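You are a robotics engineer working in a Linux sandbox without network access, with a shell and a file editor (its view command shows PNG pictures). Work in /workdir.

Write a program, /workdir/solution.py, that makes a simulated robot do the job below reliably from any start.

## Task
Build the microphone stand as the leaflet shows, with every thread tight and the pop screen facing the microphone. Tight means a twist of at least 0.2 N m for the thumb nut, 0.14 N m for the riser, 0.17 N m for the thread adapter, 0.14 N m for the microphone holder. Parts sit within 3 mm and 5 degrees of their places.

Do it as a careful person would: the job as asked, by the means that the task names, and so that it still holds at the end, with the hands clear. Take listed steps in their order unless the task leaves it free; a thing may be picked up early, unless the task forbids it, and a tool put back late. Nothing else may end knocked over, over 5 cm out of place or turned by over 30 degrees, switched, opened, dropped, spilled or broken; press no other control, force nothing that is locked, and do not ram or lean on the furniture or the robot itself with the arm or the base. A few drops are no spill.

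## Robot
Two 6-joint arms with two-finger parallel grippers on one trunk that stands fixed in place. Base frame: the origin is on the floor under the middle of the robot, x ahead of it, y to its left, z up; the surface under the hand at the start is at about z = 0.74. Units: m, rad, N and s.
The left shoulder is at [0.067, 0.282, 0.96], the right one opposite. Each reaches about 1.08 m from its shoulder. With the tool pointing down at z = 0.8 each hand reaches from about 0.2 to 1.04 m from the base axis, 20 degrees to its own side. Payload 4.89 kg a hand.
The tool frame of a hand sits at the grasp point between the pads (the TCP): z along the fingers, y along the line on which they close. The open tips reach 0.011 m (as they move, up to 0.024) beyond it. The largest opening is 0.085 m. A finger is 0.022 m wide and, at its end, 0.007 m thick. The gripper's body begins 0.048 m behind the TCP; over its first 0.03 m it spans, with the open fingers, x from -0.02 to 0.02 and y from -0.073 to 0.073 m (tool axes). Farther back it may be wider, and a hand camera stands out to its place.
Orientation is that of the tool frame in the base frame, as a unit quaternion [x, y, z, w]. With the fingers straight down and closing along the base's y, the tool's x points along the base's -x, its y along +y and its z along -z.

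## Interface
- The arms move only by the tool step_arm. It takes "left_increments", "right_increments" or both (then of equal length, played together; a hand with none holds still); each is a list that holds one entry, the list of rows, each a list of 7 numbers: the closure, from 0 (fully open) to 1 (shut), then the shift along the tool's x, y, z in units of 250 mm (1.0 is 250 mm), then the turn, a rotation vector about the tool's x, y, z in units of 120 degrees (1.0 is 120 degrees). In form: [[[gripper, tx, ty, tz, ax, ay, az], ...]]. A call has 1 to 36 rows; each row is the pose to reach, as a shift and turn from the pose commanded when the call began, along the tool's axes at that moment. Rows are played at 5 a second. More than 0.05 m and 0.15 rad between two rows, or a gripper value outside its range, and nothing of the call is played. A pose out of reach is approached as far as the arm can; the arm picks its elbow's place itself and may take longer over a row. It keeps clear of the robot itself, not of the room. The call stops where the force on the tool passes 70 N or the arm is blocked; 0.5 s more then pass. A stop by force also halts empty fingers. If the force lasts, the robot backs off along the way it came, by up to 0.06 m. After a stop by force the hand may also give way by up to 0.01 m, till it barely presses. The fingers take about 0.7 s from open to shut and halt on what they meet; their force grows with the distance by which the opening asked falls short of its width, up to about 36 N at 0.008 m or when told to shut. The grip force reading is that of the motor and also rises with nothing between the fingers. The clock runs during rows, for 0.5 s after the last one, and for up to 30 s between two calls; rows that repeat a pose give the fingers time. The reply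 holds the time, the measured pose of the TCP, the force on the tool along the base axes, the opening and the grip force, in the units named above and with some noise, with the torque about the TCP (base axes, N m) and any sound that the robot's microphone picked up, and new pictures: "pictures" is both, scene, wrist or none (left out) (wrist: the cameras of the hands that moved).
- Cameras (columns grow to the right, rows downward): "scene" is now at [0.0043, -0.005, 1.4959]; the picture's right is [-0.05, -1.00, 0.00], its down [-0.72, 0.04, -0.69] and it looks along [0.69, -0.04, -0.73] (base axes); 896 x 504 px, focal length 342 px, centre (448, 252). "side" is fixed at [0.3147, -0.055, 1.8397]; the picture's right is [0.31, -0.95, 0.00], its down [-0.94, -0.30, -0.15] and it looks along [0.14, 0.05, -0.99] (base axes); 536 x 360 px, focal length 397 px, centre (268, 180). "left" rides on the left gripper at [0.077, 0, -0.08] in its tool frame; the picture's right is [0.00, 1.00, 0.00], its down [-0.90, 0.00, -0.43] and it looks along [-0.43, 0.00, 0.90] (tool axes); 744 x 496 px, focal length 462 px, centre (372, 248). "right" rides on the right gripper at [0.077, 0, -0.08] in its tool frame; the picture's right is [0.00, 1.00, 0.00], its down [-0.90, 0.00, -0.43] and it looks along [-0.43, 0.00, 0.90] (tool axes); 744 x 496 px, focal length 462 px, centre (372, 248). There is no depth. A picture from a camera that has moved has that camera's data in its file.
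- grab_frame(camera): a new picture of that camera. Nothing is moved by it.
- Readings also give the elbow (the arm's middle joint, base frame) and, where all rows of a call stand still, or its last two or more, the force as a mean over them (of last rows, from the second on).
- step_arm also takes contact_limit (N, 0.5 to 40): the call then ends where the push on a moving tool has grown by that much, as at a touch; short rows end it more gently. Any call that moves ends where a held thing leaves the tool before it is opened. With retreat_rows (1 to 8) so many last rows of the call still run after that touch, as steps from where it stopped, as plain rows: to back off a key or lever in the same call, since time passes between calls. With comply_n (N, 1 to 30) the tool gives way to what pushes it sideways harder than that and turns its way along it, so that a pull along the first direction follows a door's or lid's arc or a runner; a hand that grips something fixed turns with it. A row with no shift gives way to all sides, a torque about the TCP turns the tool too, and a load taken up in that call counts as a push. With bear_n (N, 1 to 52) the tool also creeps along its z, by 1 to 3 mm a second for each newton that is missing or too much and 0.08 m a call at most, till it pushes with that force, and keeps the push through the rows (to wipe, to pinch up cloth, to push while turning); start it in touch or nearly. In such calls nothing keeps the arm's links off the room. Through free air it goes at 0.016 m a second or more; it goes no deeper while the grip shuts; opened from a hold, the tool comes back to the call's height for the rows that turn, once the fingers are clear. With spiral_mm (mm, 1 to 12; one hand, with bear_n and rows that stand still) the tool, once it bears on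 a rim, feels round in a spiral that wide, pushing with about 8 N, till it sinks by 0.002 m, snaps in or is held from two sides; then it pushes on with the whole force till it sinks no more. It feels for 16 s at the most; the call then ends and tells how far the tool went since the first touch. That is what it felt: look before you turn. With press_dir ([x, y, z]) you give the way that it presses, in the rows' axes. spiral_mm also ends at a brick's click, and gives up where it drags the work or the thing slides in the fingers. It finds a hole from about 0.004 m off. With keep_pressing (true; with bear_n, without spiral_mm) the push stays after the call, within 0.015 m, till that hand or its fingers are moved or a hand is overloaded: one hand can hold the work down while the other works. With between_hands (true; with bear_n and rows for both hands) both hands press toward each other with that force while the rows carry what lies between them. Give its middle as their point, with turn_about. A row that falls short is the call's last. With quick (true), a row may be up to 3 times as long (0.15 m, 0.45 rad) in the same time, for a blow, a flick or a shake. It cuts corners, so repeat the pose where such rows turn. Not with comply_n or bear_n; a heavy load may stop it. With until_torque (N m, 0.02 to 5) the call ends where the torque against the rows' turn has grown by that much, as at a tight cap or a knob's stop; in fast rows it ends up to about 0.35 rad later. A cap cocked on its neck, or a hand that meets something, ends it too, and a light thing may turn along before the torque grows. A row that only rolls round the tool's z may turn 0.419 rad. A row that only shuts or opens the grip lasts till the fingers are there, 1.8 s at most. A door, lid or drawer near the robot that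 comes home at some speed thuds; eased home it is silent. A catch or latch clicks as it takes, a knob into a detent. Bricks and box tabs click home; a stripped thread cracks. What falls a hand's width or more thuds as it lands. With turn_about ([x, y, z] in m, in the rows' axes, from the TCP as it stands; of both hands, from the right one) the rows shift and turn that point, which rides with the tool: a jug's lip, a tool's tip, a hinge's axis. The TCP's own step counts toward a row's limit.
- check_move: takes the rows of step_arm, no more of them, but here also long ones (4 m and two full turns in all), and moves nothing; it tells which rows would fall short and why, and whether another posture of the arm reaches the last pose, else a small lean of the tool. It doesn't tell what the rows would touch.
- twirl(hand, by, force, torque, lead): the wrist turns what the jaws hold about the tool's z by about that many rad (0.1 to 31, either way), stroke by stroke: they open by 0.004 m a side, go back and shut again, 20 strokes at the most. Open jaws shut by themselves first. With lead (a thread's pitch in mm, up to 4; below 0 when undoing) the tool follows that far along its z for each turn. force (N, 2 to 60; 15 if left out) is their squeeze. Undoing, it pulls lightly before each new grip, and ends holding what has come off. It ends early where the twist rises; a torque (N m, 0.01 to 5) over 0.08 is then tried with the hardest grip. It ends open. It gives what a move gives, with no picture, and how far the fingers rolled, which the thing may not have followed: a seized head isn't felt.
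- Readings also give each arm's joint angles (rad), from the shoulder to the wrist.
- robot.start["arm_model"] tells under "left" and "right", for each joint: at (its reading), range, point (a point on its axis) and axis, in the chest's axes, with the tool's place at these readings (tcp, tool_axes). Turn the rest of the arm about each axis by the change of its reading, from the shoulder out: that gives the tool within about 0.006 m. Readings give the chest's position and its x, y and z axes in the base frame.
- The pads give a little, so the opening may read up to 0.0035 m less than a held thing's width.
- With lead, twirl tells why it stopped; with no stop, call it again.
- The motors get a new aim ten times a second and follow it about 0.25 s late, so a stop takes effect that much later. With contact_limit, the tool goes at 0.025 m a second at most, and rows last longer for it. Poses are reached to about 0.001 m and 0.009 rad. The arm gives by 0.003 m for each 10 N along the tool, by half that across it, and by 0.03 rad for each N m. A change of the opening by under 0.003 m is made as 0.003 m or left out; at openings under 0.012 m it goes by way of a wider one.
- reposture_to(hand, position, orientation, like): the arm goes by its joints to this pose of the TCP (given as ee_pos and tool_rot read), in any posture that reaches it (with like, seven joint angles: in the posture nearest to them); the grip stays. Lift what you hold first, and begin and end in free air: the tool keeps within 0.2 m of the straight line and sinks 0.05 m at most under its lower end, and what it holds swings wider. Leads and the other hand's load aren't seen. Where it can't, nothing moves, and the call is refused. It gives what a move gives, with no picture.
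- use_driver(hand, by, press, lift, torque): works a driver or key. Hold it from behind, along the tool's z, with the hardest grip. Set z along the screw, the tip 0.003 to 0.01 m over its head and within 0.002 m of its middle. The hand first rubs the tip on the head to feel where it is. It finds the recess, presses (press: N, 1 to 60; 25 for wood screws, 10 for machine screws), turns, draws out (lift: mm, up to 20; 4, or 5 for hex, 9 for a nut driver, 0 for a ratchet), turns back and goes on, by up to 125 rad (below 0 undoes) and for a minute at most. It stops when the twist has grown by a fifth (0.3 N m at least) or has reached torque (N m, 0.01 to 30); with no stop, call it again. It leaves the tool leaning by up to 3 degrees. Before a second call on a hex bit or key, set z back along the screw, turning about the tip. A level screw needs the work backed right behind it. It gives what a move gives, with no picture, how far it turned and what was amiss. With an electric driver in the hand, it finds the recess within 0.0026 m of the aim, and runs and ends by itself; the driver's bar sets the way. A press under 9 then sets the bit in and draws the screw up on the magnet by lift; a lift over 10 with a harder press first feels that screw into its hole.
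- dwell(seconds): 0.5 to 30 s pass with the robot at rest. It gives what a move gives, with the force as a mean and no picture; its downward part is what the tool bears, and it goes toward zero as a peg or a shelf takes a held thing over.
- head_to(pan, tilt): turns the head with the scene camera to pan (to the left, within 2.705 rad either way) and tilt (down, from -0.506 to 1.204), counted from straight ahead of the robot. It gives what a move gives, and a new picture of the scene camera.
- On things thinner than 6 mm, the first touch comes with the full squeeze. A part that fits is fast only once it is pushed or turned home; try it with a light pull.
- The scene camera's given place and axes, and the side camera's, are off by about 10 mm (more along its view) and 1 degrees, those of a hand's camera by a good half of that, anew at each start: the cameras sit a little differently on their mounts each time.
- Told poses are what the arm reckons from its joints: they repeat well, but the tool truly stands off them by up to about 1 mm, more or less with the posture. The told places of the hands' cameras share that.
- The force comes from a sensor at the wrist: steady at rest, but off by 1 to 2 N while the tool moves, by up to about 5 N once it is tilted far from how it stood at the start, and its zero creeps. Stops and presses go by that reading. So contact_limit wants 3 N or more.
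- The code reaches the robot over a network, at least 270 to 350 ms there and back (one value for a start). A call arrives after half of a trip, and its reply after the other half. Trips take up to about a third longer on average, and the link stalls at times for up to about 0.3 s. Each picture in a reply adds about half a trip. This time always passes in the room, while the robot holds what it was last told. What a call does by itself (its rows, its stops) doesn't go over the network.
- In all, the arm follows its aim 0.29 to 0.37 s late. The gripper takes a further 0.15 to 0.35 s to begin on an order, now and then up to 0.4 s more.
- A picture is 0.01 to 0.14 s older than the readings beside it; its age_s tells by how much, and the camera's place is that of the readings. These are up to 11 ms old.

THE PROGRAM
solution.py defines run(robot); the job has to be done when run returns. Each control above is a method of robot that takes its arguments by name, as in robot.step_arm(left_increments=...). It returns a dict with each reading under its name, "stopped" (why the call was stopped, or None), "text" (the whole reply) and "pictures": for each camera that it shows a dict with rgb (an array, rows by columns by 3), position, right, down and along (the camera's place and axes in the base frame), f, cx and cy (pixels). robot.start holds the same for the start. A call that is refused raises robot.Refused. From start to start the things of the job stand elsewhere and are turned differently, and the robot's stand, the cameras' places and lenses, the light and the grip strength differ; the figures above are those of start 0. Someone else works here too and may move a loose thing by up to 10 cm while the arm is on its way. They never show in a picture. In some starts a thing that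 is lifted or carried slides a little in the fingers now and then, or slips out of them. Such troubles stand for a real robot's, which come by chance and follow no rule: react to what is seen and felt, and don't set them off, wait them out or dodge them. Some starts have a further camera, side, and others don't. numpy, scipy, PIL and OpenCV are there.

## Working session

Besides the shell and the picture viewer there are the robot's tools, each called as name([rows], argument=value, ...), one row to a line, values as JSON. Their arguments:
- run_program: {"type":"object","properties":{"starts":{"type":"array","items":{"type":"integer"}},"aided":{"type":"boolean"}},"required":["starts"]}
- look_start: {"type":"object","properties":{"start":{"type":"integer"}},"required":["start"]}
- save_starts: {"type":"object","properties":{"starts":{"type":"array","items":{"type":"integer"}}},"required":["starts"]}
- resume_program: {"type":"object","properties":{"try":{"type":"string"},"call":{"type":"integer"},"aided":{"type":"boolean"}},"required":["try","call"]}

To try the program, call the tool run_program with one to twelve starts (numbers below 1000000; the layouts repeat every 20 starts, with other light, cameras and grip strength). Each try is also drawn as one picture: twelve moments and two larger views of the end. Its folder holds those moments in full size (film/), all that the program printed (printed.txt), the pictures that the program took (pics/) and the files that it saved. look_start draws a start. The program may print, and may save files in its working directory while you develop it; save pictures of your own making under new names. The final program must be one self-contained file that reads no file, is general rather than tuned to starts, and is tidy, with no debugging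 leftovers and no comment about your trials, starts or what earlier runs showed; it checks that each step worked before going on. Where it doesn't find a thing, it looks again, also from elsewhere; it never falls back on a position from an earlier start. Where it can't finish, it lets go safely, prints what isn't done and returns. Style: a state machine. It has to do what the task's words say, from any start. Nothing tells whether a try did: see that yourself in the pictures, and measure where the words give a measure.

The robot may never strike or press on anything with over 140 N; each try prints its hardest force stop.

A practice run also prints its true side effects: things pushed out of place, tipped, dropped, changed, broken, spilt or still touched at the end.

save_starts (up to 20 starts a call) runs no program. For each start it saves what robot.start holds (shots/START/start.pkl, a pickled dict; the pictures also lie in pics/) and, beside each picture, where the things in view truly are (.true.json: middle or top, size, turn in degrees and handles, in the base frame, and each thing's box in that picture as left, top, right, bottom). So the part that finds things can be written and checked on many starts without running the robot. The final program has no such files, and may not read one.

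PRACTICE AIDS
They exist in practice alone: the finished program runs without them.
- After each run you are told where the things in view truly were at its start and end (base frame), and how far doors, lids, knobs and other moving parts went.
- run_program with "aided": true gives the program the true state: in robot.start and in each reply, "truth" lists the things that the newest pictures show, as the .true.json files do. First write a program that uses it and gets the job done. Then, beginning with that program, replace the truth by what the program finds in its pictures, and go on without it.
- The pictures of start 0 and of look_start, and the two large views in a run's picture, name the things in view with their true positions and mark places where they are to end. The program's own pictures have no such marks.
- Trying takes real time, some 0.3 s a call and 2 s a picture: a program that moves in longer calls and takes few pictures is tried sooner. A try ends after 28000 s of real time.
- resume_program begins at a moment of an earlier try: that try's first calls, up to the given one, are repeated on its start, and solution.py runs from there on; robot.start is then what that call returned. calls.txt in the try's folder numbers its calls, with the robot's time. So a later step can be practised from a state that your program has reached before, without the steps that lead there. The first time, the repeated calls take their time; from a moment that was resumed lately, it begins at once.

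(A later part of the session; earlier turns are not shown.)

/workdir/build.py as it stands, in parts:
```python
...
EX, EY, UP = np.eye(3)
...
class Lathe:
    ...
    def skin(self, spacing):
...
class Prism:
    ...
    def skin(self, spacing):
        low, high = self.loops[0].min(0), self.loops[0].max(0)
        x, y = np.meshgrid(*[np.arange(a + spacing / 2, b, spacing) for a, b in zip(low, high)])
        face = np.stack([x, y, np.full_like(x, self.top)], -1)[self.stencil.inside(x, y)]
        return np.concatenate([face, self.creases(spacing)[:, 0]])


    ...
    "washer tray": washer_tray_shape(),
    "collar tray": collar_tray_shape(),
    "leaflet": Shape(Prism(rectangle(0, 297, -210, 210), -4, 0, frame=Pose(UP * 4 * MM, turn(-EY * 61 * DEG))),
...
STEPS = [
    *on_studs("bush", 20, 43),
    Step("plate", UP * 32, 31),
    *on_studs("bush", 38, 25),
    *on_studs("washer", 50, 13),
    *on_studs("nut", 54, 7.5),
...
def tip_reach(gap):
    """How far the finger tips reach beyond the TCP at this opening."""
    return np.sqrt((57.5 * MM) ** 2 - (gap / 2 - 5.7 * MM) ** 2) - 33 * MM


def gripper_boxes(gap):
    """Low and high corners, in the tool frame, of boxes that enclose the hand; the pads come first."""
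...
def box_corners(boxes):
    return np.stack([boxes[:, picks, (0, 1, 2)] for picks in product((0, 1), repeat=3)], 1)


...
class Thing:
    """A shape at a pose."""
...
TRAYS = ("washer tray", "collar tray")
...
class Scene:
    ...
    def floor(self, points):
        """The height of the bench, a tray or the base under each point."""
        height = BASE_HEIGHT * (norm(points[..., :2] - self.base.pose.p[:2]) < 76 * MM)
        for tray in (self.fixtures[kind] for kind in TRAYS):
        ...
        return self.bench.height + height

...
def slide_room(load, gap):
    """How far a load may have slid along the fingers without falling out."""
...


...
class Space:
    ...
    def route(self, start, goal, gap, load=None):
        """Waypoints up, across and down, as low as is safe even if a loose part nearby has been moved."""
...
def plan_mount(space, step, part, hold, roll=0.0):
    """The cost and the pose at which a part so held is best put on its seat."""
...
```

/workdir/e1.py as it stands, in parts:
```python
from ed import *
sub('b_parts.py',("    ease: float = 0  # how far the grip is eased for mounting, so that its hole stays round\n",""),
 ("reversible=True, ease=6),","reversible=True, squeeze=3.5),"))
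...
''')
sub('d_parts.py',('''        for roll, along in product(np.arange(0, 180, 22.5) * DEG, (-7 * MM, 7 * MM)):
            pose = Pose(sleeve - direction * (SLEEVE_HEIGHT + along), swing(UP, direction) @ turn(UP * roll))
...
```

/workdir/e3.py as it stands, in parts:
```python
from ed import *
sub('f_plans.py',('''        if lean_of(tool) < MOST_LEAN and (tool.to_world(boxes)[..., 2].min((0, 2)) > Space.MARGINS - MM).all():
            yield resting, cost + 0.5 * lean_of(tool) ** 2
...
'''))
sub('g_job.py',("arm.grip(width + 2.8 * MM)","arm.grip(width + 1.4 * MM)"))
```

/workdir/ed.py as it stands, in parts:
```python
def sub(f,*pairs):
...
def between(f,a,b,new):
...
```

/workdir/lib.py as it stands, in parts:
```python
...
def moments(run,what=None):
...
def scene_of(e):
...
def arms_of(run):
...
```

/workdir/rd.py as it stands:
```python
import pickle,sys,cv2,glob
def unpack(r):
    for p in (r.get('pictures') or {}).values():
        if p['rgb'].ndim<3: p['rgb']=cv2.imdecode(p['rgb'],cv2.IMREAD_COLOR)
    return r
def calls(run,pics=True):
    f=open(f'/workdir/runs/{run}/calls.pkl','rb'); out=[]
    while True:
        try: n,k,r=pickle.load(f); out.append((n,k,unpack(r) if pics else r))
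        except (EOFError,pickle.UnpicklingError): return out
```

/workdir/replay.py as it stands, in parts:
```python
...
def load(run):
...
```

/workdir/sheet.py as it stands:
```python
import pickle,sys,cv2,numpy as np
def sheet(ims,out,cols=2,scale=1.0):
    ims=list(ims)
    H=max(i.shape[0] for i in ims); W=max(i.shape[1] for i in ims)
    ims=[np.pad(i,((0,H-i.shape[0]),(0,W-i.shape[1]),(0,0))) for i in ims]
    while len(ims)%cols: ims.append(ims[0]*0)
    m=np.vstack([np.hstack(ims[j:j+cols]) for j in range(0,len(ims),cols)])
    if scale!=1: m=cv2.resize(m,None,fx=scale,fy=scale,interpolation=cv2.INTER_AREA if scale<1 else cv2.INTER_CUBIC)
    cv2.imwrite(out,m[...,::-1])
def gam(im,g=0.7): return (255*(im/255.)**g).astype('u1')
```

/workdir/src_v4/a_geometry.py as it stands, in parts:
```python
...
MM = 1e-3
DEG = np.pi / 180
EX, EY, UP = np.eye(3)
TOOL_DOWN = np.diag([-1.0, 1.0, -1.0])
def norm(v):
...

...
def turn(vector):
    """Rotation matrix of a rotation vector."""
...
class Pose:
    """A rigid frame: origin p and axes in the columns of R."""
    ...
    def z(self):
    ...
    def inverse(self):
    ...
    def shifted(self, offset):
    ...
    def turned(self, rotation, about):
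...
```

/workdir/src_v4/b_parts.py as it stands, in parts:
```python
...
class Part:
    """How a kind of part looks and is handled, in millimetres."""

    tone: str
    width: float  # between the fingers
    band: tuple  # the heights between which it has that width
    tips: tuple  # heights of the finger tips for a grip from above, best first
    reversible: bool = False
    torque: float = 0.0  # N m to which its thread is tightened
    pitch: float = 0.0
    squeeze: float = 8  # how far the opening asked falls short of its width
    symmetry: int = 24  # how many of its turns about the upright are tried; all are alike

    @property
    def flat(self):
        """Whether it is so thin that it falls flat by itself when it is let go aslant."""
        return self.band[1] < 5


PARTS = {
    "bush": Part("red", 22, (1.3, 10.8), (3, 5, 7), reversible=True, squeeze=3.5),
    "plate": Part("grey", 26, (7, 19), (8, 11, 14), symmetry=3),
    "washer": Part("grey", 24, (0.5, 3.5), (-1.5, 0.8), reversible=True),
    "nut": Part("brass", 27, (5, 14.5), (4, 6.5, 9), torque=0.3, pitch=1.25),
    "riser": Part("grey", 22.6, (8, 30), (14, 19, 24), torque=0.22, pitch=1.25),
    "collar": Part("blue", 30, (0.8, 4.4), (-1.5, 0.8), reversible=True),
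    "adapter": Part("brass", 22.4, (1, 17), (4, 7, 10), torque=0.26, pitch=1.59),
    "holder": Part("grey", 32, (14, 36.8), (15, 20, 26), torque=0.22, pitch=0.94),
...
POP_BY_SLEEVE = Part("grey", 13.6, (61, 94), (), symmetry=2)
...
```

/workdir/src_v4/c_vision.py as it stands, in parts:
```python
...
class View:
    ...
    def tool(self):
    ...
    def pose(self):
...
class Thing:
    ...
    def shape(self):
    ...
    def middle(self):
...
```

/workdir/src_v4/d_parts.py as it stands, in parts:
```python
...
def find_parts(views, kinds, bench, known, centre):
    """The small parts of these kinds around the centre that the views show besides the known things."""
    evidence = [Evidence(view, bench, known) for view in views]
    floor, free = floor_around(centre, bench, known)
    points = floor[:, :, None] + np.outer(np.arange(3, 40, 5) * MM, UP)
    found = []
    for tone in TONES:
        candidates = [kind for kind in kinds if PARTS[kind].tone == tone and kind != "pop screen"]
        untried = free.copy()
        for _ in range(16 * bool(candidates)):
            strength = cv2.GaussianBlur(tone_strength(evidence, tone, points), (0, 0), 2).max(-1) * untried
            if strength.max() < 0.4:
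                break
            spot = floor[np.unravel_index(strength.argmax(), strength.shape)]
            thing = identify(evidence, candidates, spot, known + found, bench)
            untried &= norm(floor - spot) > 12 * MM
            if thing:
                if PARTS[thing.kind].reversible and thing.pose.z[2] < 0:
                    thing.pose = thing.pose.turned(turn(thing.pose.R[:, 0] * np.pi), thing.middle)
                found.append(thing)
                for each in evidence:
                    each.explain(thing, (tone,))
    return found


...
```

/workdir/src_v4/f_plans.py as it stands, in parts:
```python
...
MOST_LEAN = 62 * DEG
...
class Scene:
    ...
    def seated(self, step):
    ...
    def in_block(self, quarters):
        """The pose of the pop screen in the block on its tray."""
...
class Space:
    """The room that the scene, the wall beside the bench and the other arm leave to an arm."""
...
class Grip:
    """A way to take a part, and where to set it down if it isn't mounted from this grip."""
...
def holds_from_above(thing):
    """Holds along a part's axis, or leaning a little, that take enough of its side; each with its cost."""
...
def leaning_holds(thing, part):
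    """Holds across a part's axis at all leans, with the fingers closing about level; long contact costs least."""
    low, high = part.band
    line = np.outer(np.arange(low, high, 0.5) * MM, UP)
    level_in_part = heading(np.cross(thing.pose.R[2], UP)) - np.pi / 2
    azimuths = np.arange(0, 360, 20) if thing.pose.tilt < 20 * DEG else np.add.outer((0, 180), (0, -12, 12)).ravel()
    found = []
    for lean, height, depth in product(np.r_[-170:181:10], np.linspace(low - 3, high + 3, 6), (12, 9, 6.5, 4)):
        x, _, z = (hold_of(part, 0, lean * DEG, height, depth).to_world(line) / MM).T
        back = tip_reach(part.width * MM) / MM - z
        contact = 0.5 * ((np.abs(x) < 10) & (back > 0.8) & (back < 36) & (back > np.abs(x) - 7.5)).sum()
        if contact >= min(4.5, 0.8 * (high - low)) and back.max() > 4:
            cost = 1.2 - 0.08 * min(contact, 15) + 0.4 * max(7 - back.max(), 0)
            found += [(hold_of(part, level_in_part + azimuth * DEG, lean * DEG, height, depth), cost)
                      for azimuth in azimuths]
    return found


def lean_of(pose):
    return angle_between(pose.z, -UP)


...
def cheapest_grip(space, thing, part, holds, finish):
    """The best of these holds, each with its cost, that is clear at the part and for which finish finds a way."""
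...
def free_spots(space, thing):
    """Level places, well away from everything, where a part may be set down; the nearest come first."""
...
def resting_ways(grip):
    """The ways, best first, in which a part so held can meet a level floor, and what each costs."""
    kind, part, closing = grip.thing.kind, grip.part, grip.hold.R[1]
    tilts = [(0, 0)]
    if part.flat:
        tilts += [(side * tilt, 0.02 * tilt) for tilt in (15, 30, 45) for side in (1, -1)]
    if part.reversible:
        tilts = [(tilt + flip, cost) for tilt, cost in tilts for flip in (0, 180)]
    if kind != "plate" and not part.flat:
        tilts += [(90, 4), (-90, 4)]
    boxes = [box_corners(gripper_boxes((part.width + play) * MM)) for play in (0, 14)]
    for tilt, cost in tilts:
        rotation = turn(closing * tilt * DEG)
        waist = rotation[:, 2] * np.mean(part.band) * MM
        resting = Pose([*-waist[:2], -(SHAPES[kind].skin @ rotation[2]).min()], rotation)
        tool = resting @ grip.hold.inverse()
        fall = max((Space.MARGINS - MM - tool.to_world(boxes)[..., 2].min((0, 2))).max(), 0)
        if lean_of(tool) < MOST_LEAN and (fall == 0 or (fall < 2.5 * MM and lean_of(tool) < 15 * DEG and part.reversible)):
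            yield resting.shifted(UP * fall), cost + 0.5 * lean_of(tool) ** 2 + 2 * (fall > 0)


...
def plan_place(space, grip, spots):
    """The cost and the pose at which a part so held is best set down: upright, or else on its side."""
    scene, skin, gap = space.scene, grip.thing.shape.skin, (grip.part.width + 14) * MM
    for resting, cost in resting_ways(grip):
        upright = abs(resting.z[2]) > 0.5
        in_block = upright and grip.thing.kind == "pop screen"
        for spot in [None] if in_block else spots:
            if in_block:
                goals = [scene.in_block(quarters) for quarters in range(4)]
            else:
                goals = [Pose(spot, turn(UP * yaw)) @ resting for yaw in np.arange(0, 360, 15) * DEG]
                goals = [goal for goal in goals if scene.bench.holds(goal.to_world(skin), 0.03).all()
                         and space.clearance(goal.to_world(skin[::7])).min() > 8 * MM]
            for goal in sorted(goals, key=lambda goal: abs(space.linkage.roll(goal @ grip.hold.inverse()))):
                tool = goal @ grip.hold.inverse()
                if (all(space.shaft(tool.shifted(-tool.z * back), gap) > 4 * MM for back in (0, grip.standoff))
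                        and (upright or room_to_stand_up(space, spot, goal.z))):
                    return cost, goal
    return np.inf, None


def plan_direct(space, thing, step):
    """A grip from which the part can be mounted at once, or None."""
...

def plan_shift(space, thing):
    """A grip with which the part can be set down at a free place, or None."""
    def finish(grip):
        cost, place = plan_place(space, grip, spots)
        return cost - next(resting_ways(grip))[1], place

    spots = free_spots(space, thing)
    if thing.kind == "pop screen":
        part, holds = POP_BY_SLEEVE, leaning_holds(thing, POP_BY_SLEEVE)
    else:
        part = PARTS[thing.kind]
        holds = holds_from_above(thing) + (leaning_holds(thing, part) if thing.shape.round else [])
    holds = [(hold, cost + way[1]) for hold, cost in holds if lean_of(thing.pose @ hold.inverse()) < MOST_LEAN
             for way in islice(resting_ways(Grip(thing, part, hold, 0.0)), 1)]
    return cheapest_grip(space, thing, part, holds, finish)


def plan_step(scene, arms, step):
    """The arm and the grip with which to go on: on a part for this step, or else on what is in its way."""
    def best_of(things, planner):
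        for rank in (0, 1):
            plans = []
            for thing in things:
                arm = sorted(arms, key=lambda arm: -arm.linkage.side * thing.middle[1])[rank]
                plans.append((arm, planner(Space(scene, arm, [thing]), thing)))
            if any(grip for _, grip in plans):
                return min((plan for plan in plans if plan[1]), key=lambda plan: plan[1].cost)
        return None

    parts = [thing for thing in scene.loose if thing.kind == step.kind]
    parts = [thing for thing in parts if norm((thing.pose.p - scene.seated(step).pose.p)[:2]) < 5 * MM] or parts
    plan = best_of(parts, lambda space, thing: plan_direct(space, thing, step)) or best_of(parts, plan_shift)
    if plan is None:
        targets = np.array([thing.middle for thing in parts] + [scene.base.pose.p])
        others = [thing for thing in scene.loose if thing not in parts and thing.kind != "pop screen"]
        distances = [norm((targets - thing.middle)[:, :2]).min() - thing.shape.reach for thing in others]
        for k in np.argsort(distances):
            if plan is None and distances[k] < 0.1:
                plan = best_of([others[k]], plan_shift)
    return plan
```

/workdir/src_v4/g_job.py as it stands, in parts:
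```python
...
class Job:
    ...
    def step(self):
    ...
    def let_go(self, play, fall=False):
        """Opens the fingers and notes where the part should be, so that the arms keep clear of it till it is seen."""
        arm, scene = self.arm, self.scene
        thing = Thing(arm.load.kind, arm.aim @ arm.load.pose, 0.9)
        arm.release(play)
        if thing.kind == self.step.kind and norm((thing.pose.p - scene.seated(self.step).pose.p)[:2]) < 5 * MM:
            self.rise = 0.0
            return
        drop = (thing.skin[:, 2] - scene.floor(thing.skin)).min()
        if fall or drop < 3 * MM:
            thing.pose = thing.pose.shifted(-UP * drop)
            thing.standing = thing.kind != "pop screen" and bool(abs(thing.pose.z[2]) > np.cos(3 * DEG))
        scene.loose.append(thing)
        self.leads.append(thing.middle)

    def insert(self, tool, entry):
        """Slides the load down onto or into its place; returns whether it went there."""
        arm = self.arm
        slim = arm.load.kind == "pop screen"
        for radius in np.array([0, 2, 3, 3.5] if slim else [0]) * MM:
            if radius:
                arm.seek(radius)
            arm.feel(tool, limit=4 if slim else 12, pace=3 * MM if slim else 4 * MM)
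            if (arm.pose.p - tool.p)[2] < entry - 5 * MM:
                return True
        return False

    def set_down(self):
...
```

View /workdir/v.png

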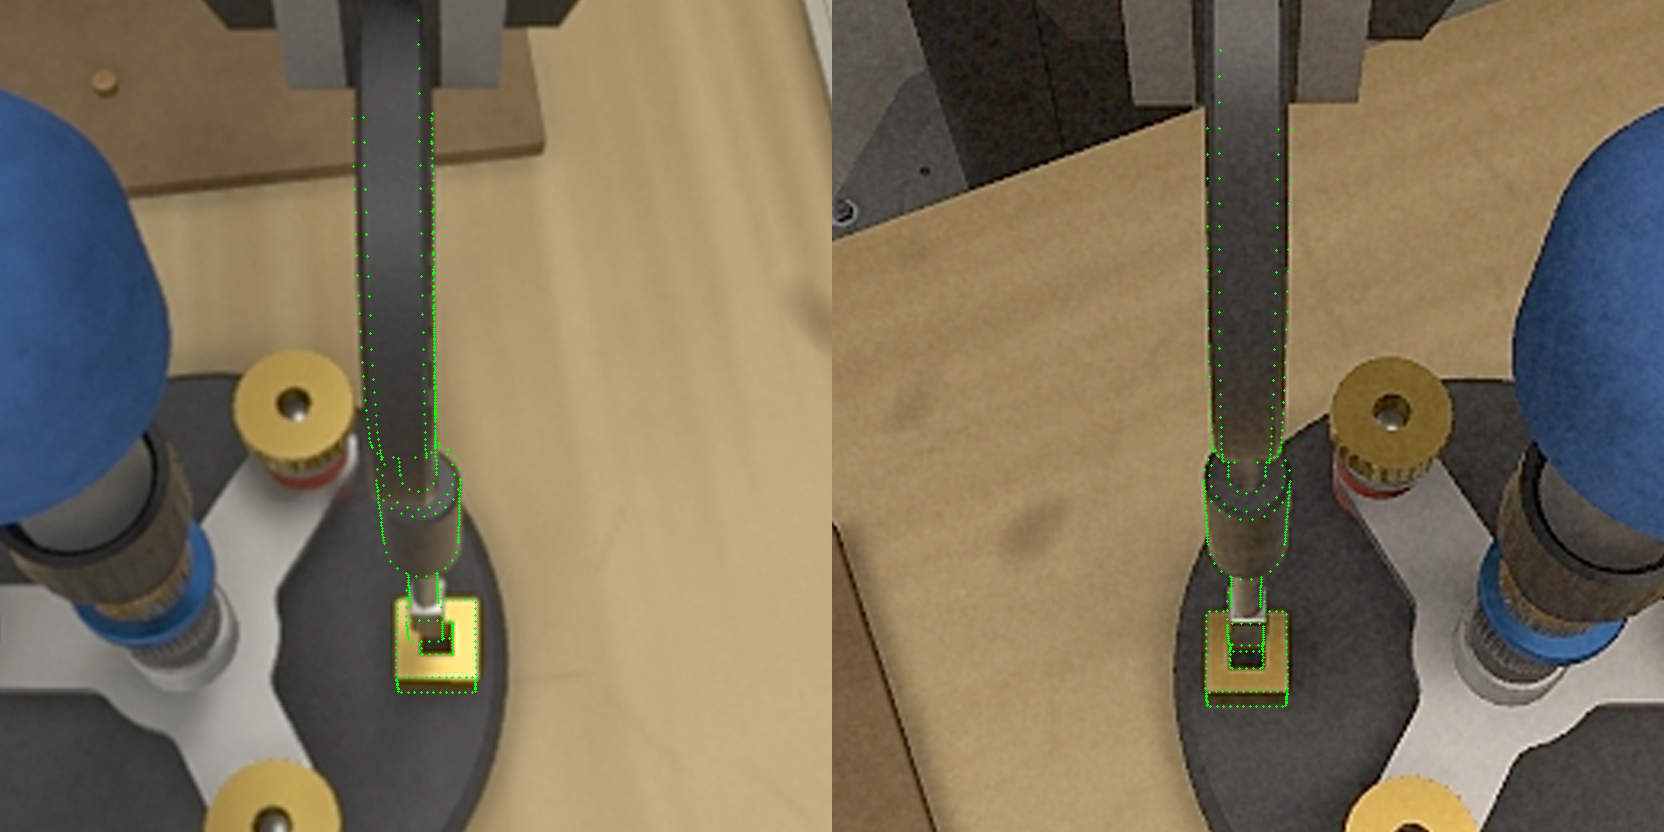

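```bash
cd /workdir && for s in 36 42; do L=runs/017_start$s/log.txt; n=$(grep -n "pop screen" $L | head -1 | cut -d: -f1); echo == $s; tail -n +$n $L | cut -c1-200; done; for L in runs/01[67]_*/log.txt; do echo $L $(sed -n '/19:pop screen/,$p' $L | grep -E "seek|STEADY|TROUBLE|MOUNT" | awk '{print ($1=="seek")?"s":($3=="STEADY")?"ST":($3=="MOUNT")?"M":"!"}' | tr '\n' ' ') $(grep " lean \[" $L | tail -1); done
```

```text
== 36
#293 t1727 PICK r 19:pop screen 
   plan pop:0@0.707,-0.140/78 cost 0.4 lean 40 roll 0.1 open 28 tip 56.6 
   loose True [ 0.3 -0.2 -0.7] 1.05 m 0.84 of 0.78 tone 0.87
   grip 5.6 13.7 27.5 [-0.  -0.6 -0.9] [ 2.1 -1.  -0.5]
   feel False [ 0.3 -0.7 -0.8] [ 2.3 -0.6 -1.3] gap 14
#300 t1755 MOUNT r 19:pop screen 
   base True  [-0.2 -0.   0. ] -0.23 m 0.81
   load [0.  0.1 0.2] tilt [-0.  -0.   0.2] m 0.72  at [41.3  0.1 62.7] 
   feel False [0.3 0.1 0.3] [-0.4 -0.9 -2. ] gap 14
   feel True [ 0.3  0.3 15.8] [-0.9 -0.9 -0.1] gap 14
   seek 2.0 [ -0.5  -0.6 -14.5] [-0.8 -1.3 -1.7] 
   feel False [ 0.1 -0.3  0.2] [-0.4 -1.3 -1.1] gap 14
#307 t1786 VERIFY r 19:pop screen 
   base True  [ 0.1  0.1 -0.4] -0.16 m 0.85
   lean [-0.4 -1.4  0.4] []
   seated [ 0.5 -0.2  0.4] m 0.79 tone 0.83 col [ 0.3 -0.5]
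#308 t1789 STEADY r 19:pop screen 
#320 t1838 VERIFY r 19:pop screen 
   base True  [ 0.1 -0.2  0.3] 0.16 m 0.71
   lean [-0.2  0.   0.1] []
   seated [-0.3 -0.3 -0. ] m 0.66 tone 0.81 col [-0.1  0.5]
#321 t1839 FINISH r  
END t1849 20
== 42
#331 t1898 PICK r 19:pop screen 
   plan pop:0@0.706,-0.258/79 cost 0.8 lean 50 roll -2.6 open 28 tip 81.5 
   loose True [ 0.1  0.  -0. ] 0.2 m 0.76 of 0.79 tone 0.88
   grip 5.6 13.6 28.8 [-0.5  0.1  0. ] [-0.8 -1.1  1.7]
   feel False [-0.2  0.1 -0.2] [-0.6 -0.9  0. ] gap 14
#338 t1931 MOUNT r 19:pop screen 
   base True  [-0.  -0.1  0.3] 0.0 m 0.96
   load [-0.6  0.   0.4] tilt [ 0.  0. -0.] m 0.73  at [68.   0.  69.9] 
   feel False [-0.2 -0.2  0.2] [-0.1 -0.9  0.8] gap 14
   feel False [-0.4 -0.2 -0. ] [-1.6 -0.2  2.6] gap 14
#343 t1951 VERIFY r 19:pop screen 
   base True  [ 0.1  0.2 -0.1] 0.0 m 0.99
   lean [-1.9 -1.9 -0.2] []
   seated [0.2 0.2 0.1] m 0.76 tone 0.91 col [0.1 0.3]
#344 t1955 STEADY r 19:pop screen 
#356 t2002 VERIFY r 19:pop screen 
   base True  [-0.5 -0.2 -0.1] 0.06 m 0.91
   lean [-0.1  0.   0.2] []
   seated [ 0.6  0.3 -0.2] m 0.75 tone 0.87 col [ 0.2 -0.5]
#357 t2004 FINISH r  
END t2014 20
runs/016_start21/log.txt M ST lean [ 0.1 0.1 -0.1] []
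runs/016_start22/log.txt
runs/016_start24/log.txt M ! M ! M ! s s s ! s s s ! s s s ! s s s ! s s s ! s s s ! s s s ! s s s ! s s s ! s s s ! s s s !
runs/016_start25/log.txt M s lean [0.1 0.1 1.1] []
runs/016_start26/log.txt
runs/016_start27/log.txt M lean [0.1 0.1 0.5] []
runs/016_start28/log.txt
runs/016_start29/log.txt s s s s s s s s s s s s s s s M ST lean [-0. -0.1 -0.1] []
runs/016_start30/log.txt
runs/016_start32/log.txt M lean [-0.2 0.1 -0.2] []
runs/016_start33/log.txt M lean [-0.2 -0. 0.4] []
runs/016_start34/log.txt
runs/017_start20/log.txt
runs/017_start23/log.txt M s s s ! M s ST ST lean [ 0.2 0.1 -0.1] []
runs/017_start31/log.txt M ST lean [-0. 0. -0.3] []
runs/017_start35/log.txt M lean [ 0. 0.1 -0.1] []
runs/017_start36/log.txt M s ST lean [-0.2 0. 0.1] []
runs/017_start37/log.txt M s lean [ 0.3 0.1 -0.2] []
runs/017_start38/log.txt M s s s ! M s s s ST lean [-0. -0. 0.3] []
runs/017_start39/log.txt
runs/017_start42/log.txt M ST lean [-0.1 0. 0.2] []
runs/017_start44/log.txt M ST ST lean [ 0.1 -0. -0.3] []
runs/017_start46/log.txt M lean [0. 0.1 1.1] []
runs/017_start49/log.txt M s s lean [-0. 0.1 0.8] []
```

```bash
cd /workdir && grep -l "DROP pop" runs/*/log.txt; grep -h -E "DROP|RECOVERED|GAVE" runs/*/log.txt | awk '{print $1,$2,$3=="UP"?$4:""}' | sort | uniq -c; for L in $(grep -l "DROP pop" runs/*/log.txt); do echo $L; sed -n '/DROP pop/,$p' $L | grep -E "plan|TROUBLE|RECOVERED|GAVE|DROP" | head -12 | cut -c1-150; done
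```

```text
runs/012_start1/log.txt
runs/012_start2/log.txt
runs/012_start3/log.txt
runs/012_start4/log.txt
runs/012_start6/log.txt
      1 !! GAVE riser
      2 !! GAVE washer
      5 DROP adapter 
      5 DROP bush 
     11 DROP collar 
      5 DROP holder 
      8 DROP microphone 
      9 DROP nut 
      7 DROP plate 
      5 DROP pop 
      7 DROP riser 
     24 DROP washer 
      7 DROP windscreen 
      5 RECOVERED adapter 
      5 RECOVERED bush 
     27 RECOVERED collar 
      5 RECOVERED holder 
      8 RECOVERED microphone 
     10 RECOVERED nut 
      8 RECOVERED plate 
      2 RECOVERED pop 
      2 RECOVERED riser 
     38 RECOVERED washer 
      7 RECOVERED windscreen 
runs/012_start1/log.txt
   DROP pop screen 45.35
   plan pop:86@0.611,-0.247/60 cost 6.6 lean 24 roll 0.0 open 23 tip 59.4 -> 0.54,-0.14 tilt 90
runs/012_start2/log.txt
   DROP pop screen 37.85
   plan pop:0@0.705,-0.257/50 cost 0.4 lean 0 roll -1.6 open 20 tip 210.0 
!! #72 TROUBLE in pick: the pop screen isn't where it was seen
runs/012_start3/log.txt
   DROP pop screen 32.57
runs/012_start4/log.txt
   DROP pop screen 58.29
   plan pop:88@0.816,-0.293/71 cost 1.5 lean 28 roll 0.4 open 28 tip 63.8 -> 0.81,-0.26 tilt 0
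   plan pop:2@0.812,-0.264/72 cost 0.5 lean 2 roll -1.5 open 20 tip 210.0 
   RECOVERED pop screen
runs/012_start6/log.txt
   DROP pop screen 46.14
   plan pop:84@0.652,-0.197/71 cost 1.8 lean 27 roll -0.3 open 28 tip 79.4 -> 0.80,-0.26 tilt 0
   plan pop:0@0.795,-0.260/70 cost 0.3 lean 0 roll -0.0 open 20 tip 210.0 
   RECOVERED pop screen
```

```bash
cd /workdir && sed -n 1,30p src/a_geometry.py && grep -n "class Thing" -B2 -A40 src/*.py | cut -d- -f3- | head -70; cat ed.py
```

```text
"""Builds the microphone stand of the leaflet with a two-armed robot.

The hand cameras are calibrated on the stand base, every part is found by fitting its shape to the
pictures, and each leaflet step runs through the states find, pick, (stand up), mount and verify.
Lengths are in metres, except in the part drawings and gripper outlines, which are in millimetres.
"""
from collections import Counter
from dataclasses import dataclass, field
from enum import Enum, auto
from functools import cached_property
from itertools import islice, product

import cv2
import numpy as np
from scipy.spatial import KDTree
from scipy.spatial.transform import Rotation

# ------------------------------------------------------------------------------------------------
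# Geometry
# ------------------------------------------------------------------------------------------------

MM = 1e-3
DEG = np.pi / 180
EX, EY, UP = np.eye(3)
TOOL_DOWN = np.diag([-1.0, 1.0, -1.0])


def norm(v):
    return np.sqrt(np.einsum("...i,...i", v, v))


@dataclass(eq=False)
src/c_vision.py:113:class Thing:
    """A shape at a pose."""

    kind: str
    pose: Pose
    match: float = 0.0  # the share of its edges that the pictures showed
    standing: bool = False  # whether it rests flat on a level support

    @property
    def shape(self):
        return SHAPES[self.kind]

    @property
    def middle(self):
        return self.pose.to_world(self.shape.middle)

    @property
    def skin(self):
        return self.pose.to_world(self.shape.skin)

    def silhouette(self, view, size, corner=(0, 0), scale=1.0):
        """The pixels that the thing covers, in a window of the scaled picture."""
        image = np.zeros(size, np.uint8)
        for solid in self.shape.solids:
            solid.paint(image, lambda points: view.project(self.pose.to_world(points)) * scale - corner)
        return image


@dataclass
class Outline:
    """The edge points of a thing that one view should show."""

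    points: np.ndarray
    pixels: np.ndarray
    normals: np.ndarray
    weights: np.ndarray


def outline(view, thing, others=()):
    eye = view.pose.p
    points, tangents, weights = thing.shape.edges(thing.pose.to_local(eye))
def sub(f,*pairs):
    s=open('/workdir/src/'+f).read()
    for a,b in pairs:
        assert s.count(a)==1,(f,s.count(a),a)
        s=s.replace(a,b)
    open('/workdir/src/'+f,'w').write(s)
def between(f,a,b,new):
    s=open('/workdir/src/'+f).read()
    assert s.count(a)==1,(f,s.count(a),a)
    i=s.index(a); j=s.index(b,i+1) if b else len(s)
    open('/workdir/src/'+f,'w').write(s[:i]+new+s[j:])
```

```bash
cd /workdir && python3 - <<'E'
from ed import *
sub('a_geometry.py',("from dataclasses import dataclass, field","from dataclasses import dataclass, field, replace"))
sub('c_vision.py',("""    def silhouette(self, view, size, corner""","""    def turn_up(self):
        \"\"\"Counts the upper end as the top, where a part's ends are alike.\"\"\"
        if PARTS[self.kind].reversible and self.pose.z[2] < 0:
            self.pose = self.pose.turned(turn(self.pose.R[:, 0] * np.pi), self.middle)

    def silhouette(self, view, size, corner"""))
sub('d_parts.py',("""                if PARTS[thing.kind].reversible and thing.pose.z[2] < 0:
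                    thing.pose = thing.pose.turned(turn(thing.pose.R[:, 0] * np.pi), thing.middle)
""","""                thing.turn_up()
"""))
sub('b_parts.py',
("""    reversible: bool = False
""","""    length: float = 0.0  # between its end faces, if it can be held by them
    reversible: bool = False
"""),
("(3, 5, 7), reversible","(3, 5, 7), length=12.1, reversible"),
("(4, 6.5, 9), torque","(4, 6.5, 9), length=15, torque"),
("(14, 19, 24), torque","(14, 19, 24), length=52, torque"),
("(4, 7, 10), torque","(4, 7, 10), length=25.1, torque"))
sub('f_plans.py',
("(12, 9, 6.5, 4)):","(12, 9, 6.5, 4, 2.5)):"),
("""def lean_of(pose):""",'''def end_holds(part):
    """Holds between a part's end faces, at all turns about its axis; each with its cost."""
    half, tip = part.width * MM / 2, tip_reach(part.width * MM)
    return [(Pose([x * MM, side * half, tip - depth * MM], turn(EY * spin) @ turn(EX * side * np.pi / 2)),
             0.1 * (abs(x) - depth))
            for side, spin, x, depth in product((1, -1), np.arange(0, 360, 10) * DEG, (0, -4, 4), (7, 4))]


def lean_of(pose):'''),
("""    if kind != "plate" and not part.flat:
        tilts += [(90, 4), (-90, 4)]
    boxes = [box_corners(gripper_boxes((part.width + play) * MM)) for play in (0, 14)]
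    for tilt, cost in tilts:
        rotation = turn(closing * tilt * DEG)
""","""    if kind != "plate" and not part.flat and (kind != "pop screen" or abs(closing[1]) < 0.3):
        tilts += [(90, 4), (-90, 4)]
    ways = [(turn(closing * tilt * DEG), cost) for tilt, cost in tilts]
    boxes = [box_corners(gripper_boxes((part.width + play) * MM)) for play in (0, 14)]
    for rotation, cost in ways if abs(closing[2]) < 0.5 else [(TOOL_DOWN @ grip.hold.R, 4)]:
"""),
("""            if in_block:
                goals = [scene.in_block(quarters) for quarters in range(4)]
""","""            if in_block:
                goals = [scene.in_block(quarters) for quarters in range(4)]
                goals = [goal for goal in goals if norm(goal.p - grip.thing.pose.p) > 5 * MM]
"""))
between('f_plans.py',"def plan_shift(space, thing):",None,'''def plan_shift(space, thing):
    """A grip with which the part can be set down at a free place, or None."""
    def finish(grip):
        cost, place = plan_place(space, grip, spots)
        return cost - next(resting_ways(grip))[1], place

    def cheapest(part, holds):
        holds = [(hold, cost + way[1]) for hold, cost in holds if lean_of(thing.pose @ hold.inverse()) < MOST_LEAN
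                 for way in islice(resting_ways(Grip(thing, part, hold, 0.0)), 1)]
        return cheapest_grip(space, thing, part, holds, finish)

    part, spots = PARTS[thing.kind], free_spots(space, thing)
    if thing.kind == "pop screen":
        return cheapest(POP_BY_SLEEVE, leaning_holds(thing, POP_BY_SLEEVE))
    grip = cheapest(part, holds_from_above(thing) + (leaning_holds(thing, part) if thing.shape.round else []))
    if grip is None and part.length and abs(thing.pose.z[2]) < 0.3:
        by_ends = replace(part, width=part.length)
        grip = cheapest(by_ends, end_holds(by_ends))
    return grip


def plan_step(scene, arms, step):
    """The arm and the grip with which to go on: on a part for this step, or else on what is in its way."""
    def best_of(things, planner, *ignored):
        for rank in (0, 1):
            plans = []
            for thing in things:
                arm = sorted(arms, key=lambda arm: -arm.linkage.side * thing.middle[1])[rank]
                plans.append((arm, planner(Space(scene, arm, [thing, *ignored]), thing)))
            if any(grip for _, grip in plans):
                return min((plan for plan in plans if plan[1]), key=lambda plan: plan[1].cost)
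        return None

    def direct(space, thing):
        return plan_direct(space, thing, step)

    def gap(thing, places):
        return min(norm((thing.middle - place)[:2]) for place in places)

    def on_base(things):
        return [thing for thing in things if gap(thing, [scene.base.pose.p]) < 0.085]

    def plans():
        yield best_of(on_base(parts), direct) or best_of(on_base(parts), plan_shift)
        yield best_of(parts, direct) or best_of(on_base(others), plan_shift) or best_of(parts, plan_shift)
        yield from (best_of([thing], plan_shift) for thing in others if best_of(parts, plan_shift, thing))
        yield from (best_of([thing], plan_shift) for thing in others)

    parts = [thing for thing in scene.loose if thing.kind == step.kind]
    parts = [thing for thing in parts if gap(thing, [scene.seated(step).pose.p]) < 5 * MM] or parts
    places = [thing.middle for thing in parts]
    others = [thing for thing in scene.loose if thing not in parts and (gap(thing, places) < 0.12 or on_base([thing]))]
    others.sort(key=lambda thing: (thing.kind == "pop screen", gap(thing, places)))
    return next(filter(None, plans()), None)
''')
sub('g_job.py',
("""        scene.loose.append(thing)
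        self.leads.append(thing.middle)
""","""        thing.turn_up()
        scene.loose.append(thing)
        self.leads.append(thing.middle)
"""),
("""            if (arm.pose.p - tool.p)[2] < entry - 5 * MM:
                return True
        return False
""","""            slide = (arm.pose.p - tool.p)[2] - entry
            if slide < -5 * MM:
                return True
            if slim and slide > 3 * MM:
                arm.load.pose = arm.load.pose.shifted(-arm.aim.R[2] * slide)
                break
        return False
"""))
E
sed -i 's/"""Slides the load down onto or into its place; returns whether it went there."""/"""Lowers the load onto or into its place; returns whether it went there. An early touch shows that it slid."""/' src/g_job.py; awk 'length>120{print FILENAME": "FNR": "length}' src/*.py; cat t_plan.py | head -50
```

```text
src/b_parts.py: 94: 122
src/d_finding.py: 11: 122
src/d_finding.py: 67: 123
src/e_arms.py: 56: 121
src/f_plans.py: 444: 123
src/g_job.py: 89: 121
src/g_job.py: 112: 121
src/g_job.py: 314: 121
src/g_job.py: 356: 125
from t_det import *
class FakeRobot:
    def __init__(s,st): s.start=st
def world(s):
    st,V,T,bench=load(s); base,lt,rt,leaf=T
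    arms=[Arm(FakeRobot(st),h) for h in('left','right')]
    for a,o in zip(arms,arms[::-1]): a.keep_out=o.linkage.hull(o.park)
    loose=[Thing(k,Pose(p,R),m,sd) for k,p,R,m,sd in pickle.load(open(f'cal/parts{s}.pkl','rb'))]
    loose[-1].standing=True
    return Scene(bench,base,{t.kind:t for t in(lt,rt,leaf)},loose),arms,V
if __name__=='__main__':
  for s in map(int,sys.argv[1:]):
    sc,arms,V=world(s); out=[]; t00=time.time(); n=0
    print(s,'park room',[round(Space(sc,a).room(a.park,.085)*1e3) for a in arms],'wall',round(sc.bench.high[1],2))
    while sc.done<len(STEPS) and n<27:
        n+=1; step=STEPS[sc.done]; t0=time.time(); plan=plan_step(sc,arms,step)
        if plan is None: out.append(f'{step.kind} NO PLAN'); th=[t for t in sc.loose if t.kind==step.kind][0]; sc.loose.remove(th); sc.done+=1; continue
        arm,g=plan; th=g.thing; sp=Space(sc,arm,[th]); part=PARTS[th.kind]
        tip=g.hold.to_local(UP*tip_reach(part.width*MM))[2]*1e3
        d=f'{arm.name[0]}:{th.kind[:3]} c{g.cost:.1f} r{pick_room(sp,g)*1e3:.0f} t{tip:.0f}'
        try:
            hov=g.tool.shifted(-g.tool.z*g.standoff)
            w=Space(sc,arm).route(arm.aim if n>99 else arm.park,hov,g.opening)
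            load_=Thing(th.kind,g.hold)
            if g.place is None:
                c,goal=plan_mount(sp,step,g.hold); goal=goal.shifted(UP*(step.entry+14)*MM)
            else: goal=g.place.shifted(UP*.025)
            w=sp.route(g.tool.shifted(UP*.03),goal@g.hold.inverse(),part.width*MM,load_); d+=f' h{(w[0].p[2]-.74)*1e3:.0f}'
        except Trouble as e: d+=' NOROUTE'
        sc.loose.remove(th)
        if g.place is None: sc.done+=1
        else:
            d=f'[SHIFT {th.pose.tilt/DEG:.0f}->{g.place.tilt/DEG:.0f} lean {lean_of(g.tool)/DEG:.0f}/{lean_of(g.place@g.hold.inverse())/DEG:.0f} by {norm(g.place.p-th.pose.p)*1e3:.0f} '+d+']'
            P=g.place
            if P.z[2]<-.9: P=P.turned(turn(P.R[:,0]*np.pi),P.to_world(th.shape.middle))
            sc.loose.append(Thing(th.kind,P,.8,P.tilt<.01))
        if time.time()-t0>8: d+=f' ({time.time()-t0:.0f}s)'
        if g.place is not None or g.cost>.5 or 'NO' in d or '(' in d: out.append(d)
    print('   ',f'{time.time()-t00:.0f}s',' | '.join(out),flush=True)
```

```bash
cd /workdir && export OMP_NUM_THREADS=1 && cat > t25.py <<'E'
"""Monte Carlo of planning: python3 t25.py seed n kinds..."""
from lib import *
import lib,copy
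seed,N=int(sys.argv[1]),int(sys.argv[2]); kinds=[k.replace('_',' ') for k in sys.argv[3:]]; rng=np.random.default_rng(seed)
RUNS=['017_start%d'%s for s in (23,31,35,36,37,38,42,44,46,49)]+['016_start%d'%s for s in (21,25,27,29,32,33)]
CH={r:list(moments(r,'choose')) for r in RUNS}; ARMS={r:arms_of(r) for r in RUNS}
def place(sc,kind,centre,half,tight,mode):
    sp=np.concatenate([t.skin for t in sc.things]); sp=sp[sp[:,2]>sc.floor(sp)+1.5*MM]; tree=KDTree(sp)
    while True:
        tilt={'lie':90,'stand':0,'flip':180}[mode]*DEG
        R=turn(UP*rng.uniform(0,7))@turn(EX*tilt); t=Thing(kind,Pose(np.zeros(3),R),.8,mode!='lie')
        t.pose=t.pose.shifted(np.r_[centre[:2]+rng.uniform(-1,1,2)*half,0]-t.middle*[1,1,0])
        f=sc.floor(t.skin)
        if kind!='pop screen' and np.ptp(f)>MM: continue
        if kind=='pop screen' and np.ptp(f)>.01: continue
        t.pose=t.pose.shifted(UP*(f-t.skin[:,2]).max())
        d=tree.query(t.skin)[0].min()
        if 2*MM<d<tight and sc.bench.holds(t.skin,.01).all(): t.turn_up(); return t
def chain(sc,arms,step):
    out=[]
    for n in range(6):
        plan=plan_step(sc,arms,step)
        if plan is None: return out+['NOPLAN']
        arm,g=plan; th=g.thing; sp=Space(sc,arm,[th])
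        d=f'{arm.name[0]}:{th.kind[:3]}{g.part.width:.0f} c{g.cost:.1f} l{lean_of(g.tool)/DEG:.0f}'
        try:
            Space(sc,arm).route(arm.park,g.tool.shifted(-g.tool.z*g.standoff),g.opening)
            load_=Thing(th.kind,g.hold)
            goal=plan_mount(sp,step,g.part,g.hold)[1].shifted(UP*(step.entry+8)*MM+UP*slide_room(load_,g.part.width*MM)) if g.place is None else g.place.shifted(UP*.03)
            sp.route(g.tool.shifted(UP*.03),goal@g.hold.inverse(),g.part.width*MM,load_)
        except Trouble: d+=' NOROUTE'
        if g.place is None: return out+[d]
        out.append(d+f'>{g.place.tilt/DEG:.0f}'); sc.loose.remove(th)
        t=Thing(th.kind,g.place,.8)
        if PARTS[t.kind].flat: t.pose=Pose(np.r_[t.middle[:2],0]); 
        t.pose=t.pose.shifted(UP*(sc.floor(t.skin)-t.skin[:,2]).max()); t.standing=t.kind!='pop screen' and abs(t.pose.z[2])>.99; t.turn_up(); sc.loose.append(t)
    return out+['LOOP']
def case(i):
    global rng
    rng=np.random.default_rng([seed,i]); kind=kinds[i%len(kinds)]; run=RUNS[rng.integers(len(RUNS))]
    es=[e for e in CH[run] if e['scene']['done']<len(STEPS) and STEPS[e['scene']['done']].kind==kind and any(t['kind']==kind for t in e['scene']['loose'])]
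    e=es[-1]; sc=scene_of(e); sc.failed=[]; sc.loose=[t for t in sc.loose if t.kind!=kind]
    tray=sc.fixtures[TRAYS[kind not in('bush','plate','washer','nut')]]
    mode='lie' if kind=='pop screen' else 'stand' if kind in('washer','collar','plate') else rng.choice(['lie','lie','lie','stand','flip'] if kind!='microphone' else ['lie','stand'])
    where=rng.choice(['tray','tray','base','block'] if tray.kind=='collar tray' else ['tray','tray','base'])
    c,h={'tray':(tray.pose.p,.15),'base':(sc.base.pose.p,.12),'block':(sc.in_block(0).p,.05)}[where]
    if kind=='pop screen': where='any'; c,h=(tray.pose.p+sc.base.pose.p)/2,.2
    t=place(sc,kind,c,h,1 if kind=='pop screen' else .02,mode); sc.loose.append(t)
    return run,kind,mode,where,t,sc
if __name__=='__main__':
  for i in range(N):
    run,kind,mode,where,t,sc=case(i); t0=time.time(); rb=norm((t.middle-sc.base.pose.p)[:2])
    print(seed,i,run[-2:],kind,mode,where,t.middle[:2],f'r{rb*1e3:.0f}',' | '.join(chain(sc,ARMS[run],STEPS[sc.done])),f'{time.time()-t0:.0f}s',flush=True)
E
(timeout 560 python3 t25.py 1 40 pop_screen > o1.txt 2>&1 &); timeout 560 python3 t25.py 2 60 riser adapter holder bush nut windscreen microphone > o2.txt 2>&1; cat o1.txt o2.txt
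```

```text
1 0 44 pop screen lie any [0.88 0.03] r237 l:pop14 c5.3 l16>90 | l:pop14 c4.0 l0>90 | l:pop14 c4.0 l0>90 | l:pop14 c4.0 l0>90 | l:pop14 c4.0 l0>90 | NOPLAN 125s
1 1 46 pop screen lie any [ 0.81 -0.16] r198 r:pop14 c0.3 l30 3s
1 2 21 pop screen lie any [ 0.85 -0.29] r294 r:pop14 c4.1 l10>90 | r:pop14 c4.1 l10>90 | r:pop14 c4.1 l10>90 | r:pop14 c4.1 l10>90 | r:pop14 c4.1 l10>90 | r:pop14 c4.1 l10>90 | LOOP 41s
1 3 44 pop screen lie any [ 0.87 -0.29] r353 NOPLAN 9s
1 4 49 pop screen lie any [ 0.76 -0.22] r196 NOPLAN 16s
1 5 29 pop screen lie any [ 0.94 -0.01] r218 NOPLAN 8s
1 6 25 pop screen lie any [ 0.76 -0.11] r214 r:pop14 c4.3 l10>90 | r:pop14 c4.1 l10>90 | r:pop14 c4.1 l10>90 | r:pop14 c4.1 l10>90 | r:pop14 c4.1 l10>90 | r:pop14 c4.1 l10>90 | LOOP 49s
1 7 27 pop screen lie any [ 0.66 -0.17] r156 r:pop14 c0.8 l30 3s
1 8 23 pop screen lie any [ 0.67 -0.23] r293 r:pop14 c4.6 l10>90 | r:pop14 c4.1 l10>90 | r:pop14 c4.1 l10>90 | r:pop14 c4.1 l10>90 | r:pop14 c4.1 l10>90 | r:pop14 c4.1 l10>90 | LOOP 43s
1 9 37 pop screen lie any [ 0.49 -0.18] r168 r:pop14 c1.1 l32 4s
1 10 36 pop screen lie any [ 0.75 -0.12] r299 r:pop14 c4.7 l10>90 | r:pop14 c4.1 l10>90 | r:pop14 c4.1 l10>90 | r:pop14 c4.1 l10>90 | NOPLAN 81s
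1 11 32 pop screen lie any [ 0.49 -0.11] r100 NOPLAN 9s
1 12 29 pop screen lie any [0.87 0.02] r159 r:pop14 c0.5 l40 7s
1 13 37 pop screen lie any [ 0.56 -0.35] r353 r:pop14 c4.3 l10>90 | r:pop14 c4.0 l10>90 | r:pop14 c4.0 l10>90 | r:pop14 c4.0 l10>90 | r:pop14 c4.1 l10>90 | r:pop14 c4.1 l10>90 | LOOP 42s
1 14 32 pop screen lie any [ 0.71 -0.16] r193 r:pop14 c4.1 l10>90 | r:pop14 c4.1 l10>90 | r:pop14 c4.1 l10>90 | r:pop14 c4.1 l10>90 | r:pop14 c4.1 l10>90 | r:pop14 c4.1 l10>90 | LOOP 43s
1 15 37 pop screen lie any [ 0.57 -0.09] r149 r:pop14 c0.5 l30 4s
1 16 49 pop screen lie any [ 0.96 -0.12] r261 NOPLAN 8s
1 17 25 pop screen lie any [ 0.7 -0.3] r319 r:pop14 c4.4 l10>90 | r:pop14 c4.0 l10>90 | r:pop14 c4.0 l10>90 | r:pop14 c4.0 l10>90 | r:pop14 c4.0 l10>90 | r:pop14 c4.1 l10>90 | LOOP 43s
2 0 29 riser lie tray [ 0.86 -0.26] r271 r:mic34 c0.0 l0>0 | r:ris23 c4.1 l20>90 | r:ris23 c0.7 l50>0 | r:ris23 c0.0 l0 18s
2 1 37 adapter flip tray [ 0.59 -0.22] r247 r:hol32 c0.1 l10>0 | r:ada22 c5.6 l40>90 | r:ada22 c1.0 l40>0 | r:ada22 c0.1 l0 17s
2 2 46 holder flip tray [ 0.64 -0.28] r252 r:hol32 c4.9 l40>90 | r:hol32 c0.6 l50>0 | r:hol32 c0.0 l0 4s
2 3 33 bush lie tray [0.67 0.27] r255 l:bus22 c6.5 l10>90 | l:bus22 c2.1 l30>180 | l:bus22 c0.2 l0 18s
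2 4 29 nut lie tray [0.96 0.37] r467 l:nut27 c4.7 l10>90 | l:nut27 c1.2 l30>0 | l:nut27 c0.1 l0 5s
2 5 27 windscreen flip tray [ 0.6  -0.15] r108 NOPLAN 74s
2 6 36 microphone stand base [0.65 0.08] r101 l:mic34 c0.0 l0 1s
2 7 21 riser lie block [ 0.72 -0.29] r254 r:mic34 c0.0 l0>0 | r:ris23 c4.2 l20>90 | r:ris23 c0.7 l50>0 | r:ris23 c0.0 l0 19s
2 8 46 adapter lie block [ 0.79 -0.22] r232 r:ada22 c3.4 l30>0 | r:ada22 c0.1 l0 3s
2 9 33 holder lie block [ 0.77 -0.26] r279 r:win50 c0.0 l0>0 | NOPLAN 91s
2 10 27 bush flip tray [0.63 0.16] r219 l:bus22 c0.2 l0 1s
2 11 46 nut lie tray [0.83 0.26] r338 l:nut27 c4.6 l0>90 | l:nut27 c1.2 l30>0 | l:nut27 c0.1 l0 7s
2 12 49 windscreen flip base [0.79 0.05] r112 NOPLAN 6s
2 13 27 microphone stand base [ 0.56 -0.08] r37 r:mic34 c0.5 l0 1s
2 14 29 riser lie tray [ 0.81 -0.43] r406 r:ris23 c0.7 l40>0 | r:ris23 c0.0 l0 2s
2 15 32 adapter lie base [ 0.52 -0.  ] r53 r:ada22 c1.2 l30>0 | l:ada22 c0.1 l0 2s
2 16 23 holder lie base [0.7  0.08] r108 l:hol32 c4.3 l10>90 | l:hol32 c0.7 l40>0 | l:hol32 c0.0 l0 9s
2 17 23 bush stand tray [0.68 0.27] r231 l:bus22 c0.3 l0 1s
2 18 38 nut lie tray [0.59 0.38] r410 l:nut27 c6.9 l10>90 | l:nut27 c1.2 l30>0 | l:nut27 c0.0 l0 23s
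2 19 33 windscreen lie tray [ 0.76 -0.27] r293 NOPLAN 49s
2 20 37 microphone lie tray [ 0.47 -0.23] r213 r:mic34 c1.6 l30>0 | r:mic34 c0.0 l0 3s
2 21 35 riser stand base [ 0.57 -0.01] r64 r:ris23 c0.0 l0 0s
2 22 42 adapter lie block [ 0.7  -0.21] r197 r:pop14 c5.3 l60>90 | r:ada22 c4.4 l20>90 | r:ada22 c1.0 l40>0 | r:ada22 c0.1 l0 45s
2 23 25 holder lie base [0.54 0.11] r119 l:hol32 c0.6 l50>0 | l:hol32 c0.0 l0 2s
2 24 46 bush lie tray [0.83 0.33] r406 l:bus22 c2.9 l30>0 | l:bus22 c0.1 l0 2s
2 25 25 nut stand tray [0.57 0.21] r214 l:nut27 c0.1 l0 0s
2 26 42 windscreen lie base [0.74 0.06] r140 l:win50 c4.1 l0>90 | r:win50 c0.6 l40>0 | r:win50 c0.0 l0 5s
2 27 21 microphone stand block [ 0.78 -0.29] r268 r:mic34 c0.4 l30>0 | r:mic34 c0.0 l0 10s
2 28 37 riser lie base [0.54 0.03] r113 l:ris23 c4.0 l10>90 | r:ris23 c0.6 l50>0 | r:ris23 c0.0 l0 6s
2 29 31 adapter lie tray [ 0.68 -0.25] r239 r:ada22 c6.0 l16>90 | r:ada22 c1.0 l30>0 | r:ada22 c0.1 l0 7s
2 30 37 holder stand tray [ 0.66 -0.2 ] r295 r:hol32 c2.7 l14 2s
2 31 31 bush lie tray [0.78 0.13] r168 l:bus22 c2.2 l30>0 | l:bus22 c0.1 l0 2s
2 32 46 nut lie tray [0.69 0.14] r174 l:nut27 c1.7 l40>0 | l:nut27 c0.1 l0 2s
2 33 23 windscreen lie tray [ 0.51 -0.26] r330 r:win50 c0.6 l50>0 | r:win50 c0.0 l0 2s
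2 34 31 microphone stand block [ 0.73 -0.25] r244 r:mic34 c0.3 l30>0 | r:mic34 c0.0 l0 9s
2 35 27 riser lie base [0.46 0.07] r162 l:ris23 c0.7 l30>0 | l:ris23 c0.0 l0 2s
2 36 31 adapter lie tray [ 0.59 -0.37] r373 r:ada22 c4.5 l30>90 | r:ada22 c1.1 l50>0 | r:ada22 c0.1 l0 5s
2 37 33 holder flip tray [ 0.7  -0.27] r289 r:win50 c0.0 l0>0 | r:hol32 c6.3 l60>90 | r:hol32 c0.7 l50>0 | r:hol32 c0.0 l0 22s
2 38 44 bush lie tray [0.61 0.38] r401 l:bus12 c4.5 l10>90 | l:bus22 c2.1 l30>180 | l:bus22 c0.2 l0 9s
2 39 21 nut stand base [ 0.76 -0.02] r53 r:nut27 c2.3 l14 3s
2 40 49 windscreen stand tray [ 0.85 -0.24] r247 r:win50 c1.3 l14 1s
2 41 49 microphone stand base [ 0.83 -0.04] r107 r:mic34 c0.1 l0 0s
2 42 42 riser lie tray [ 0.71 -0.43] r407 r:ris23 c4.0 l0>90 | r:ris23 c0.7 l40>0 | r:ris23 c0.0 l0 4s
2 43 36 adapter flip base [0.65 0.07] r104 l:ada22 c5.7 l60>90 | l:ada22 c1.0 l30>0 | l:ada22 c0.1 l0 8s
2 44 31 holder flip tray [ 0.78 -0.22] r229 l:pop14 c4.8 l60>90 | r:hol32 c4.8 l50>90 | r:hol32 c0.7 l50>0 | r:hol32 c0.0 l0 42s
2 45 31 bush stand tray [0.57 0.16] r213 l:bus22 c0.1 l0 1s
2 46 31 nut flip base [ 0.61 -0.07] r103 r:nut27 c8.4 l50>90 | r:nut27 c1.1 l40>0 | r:nut27 c0.0 l0 5s
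```

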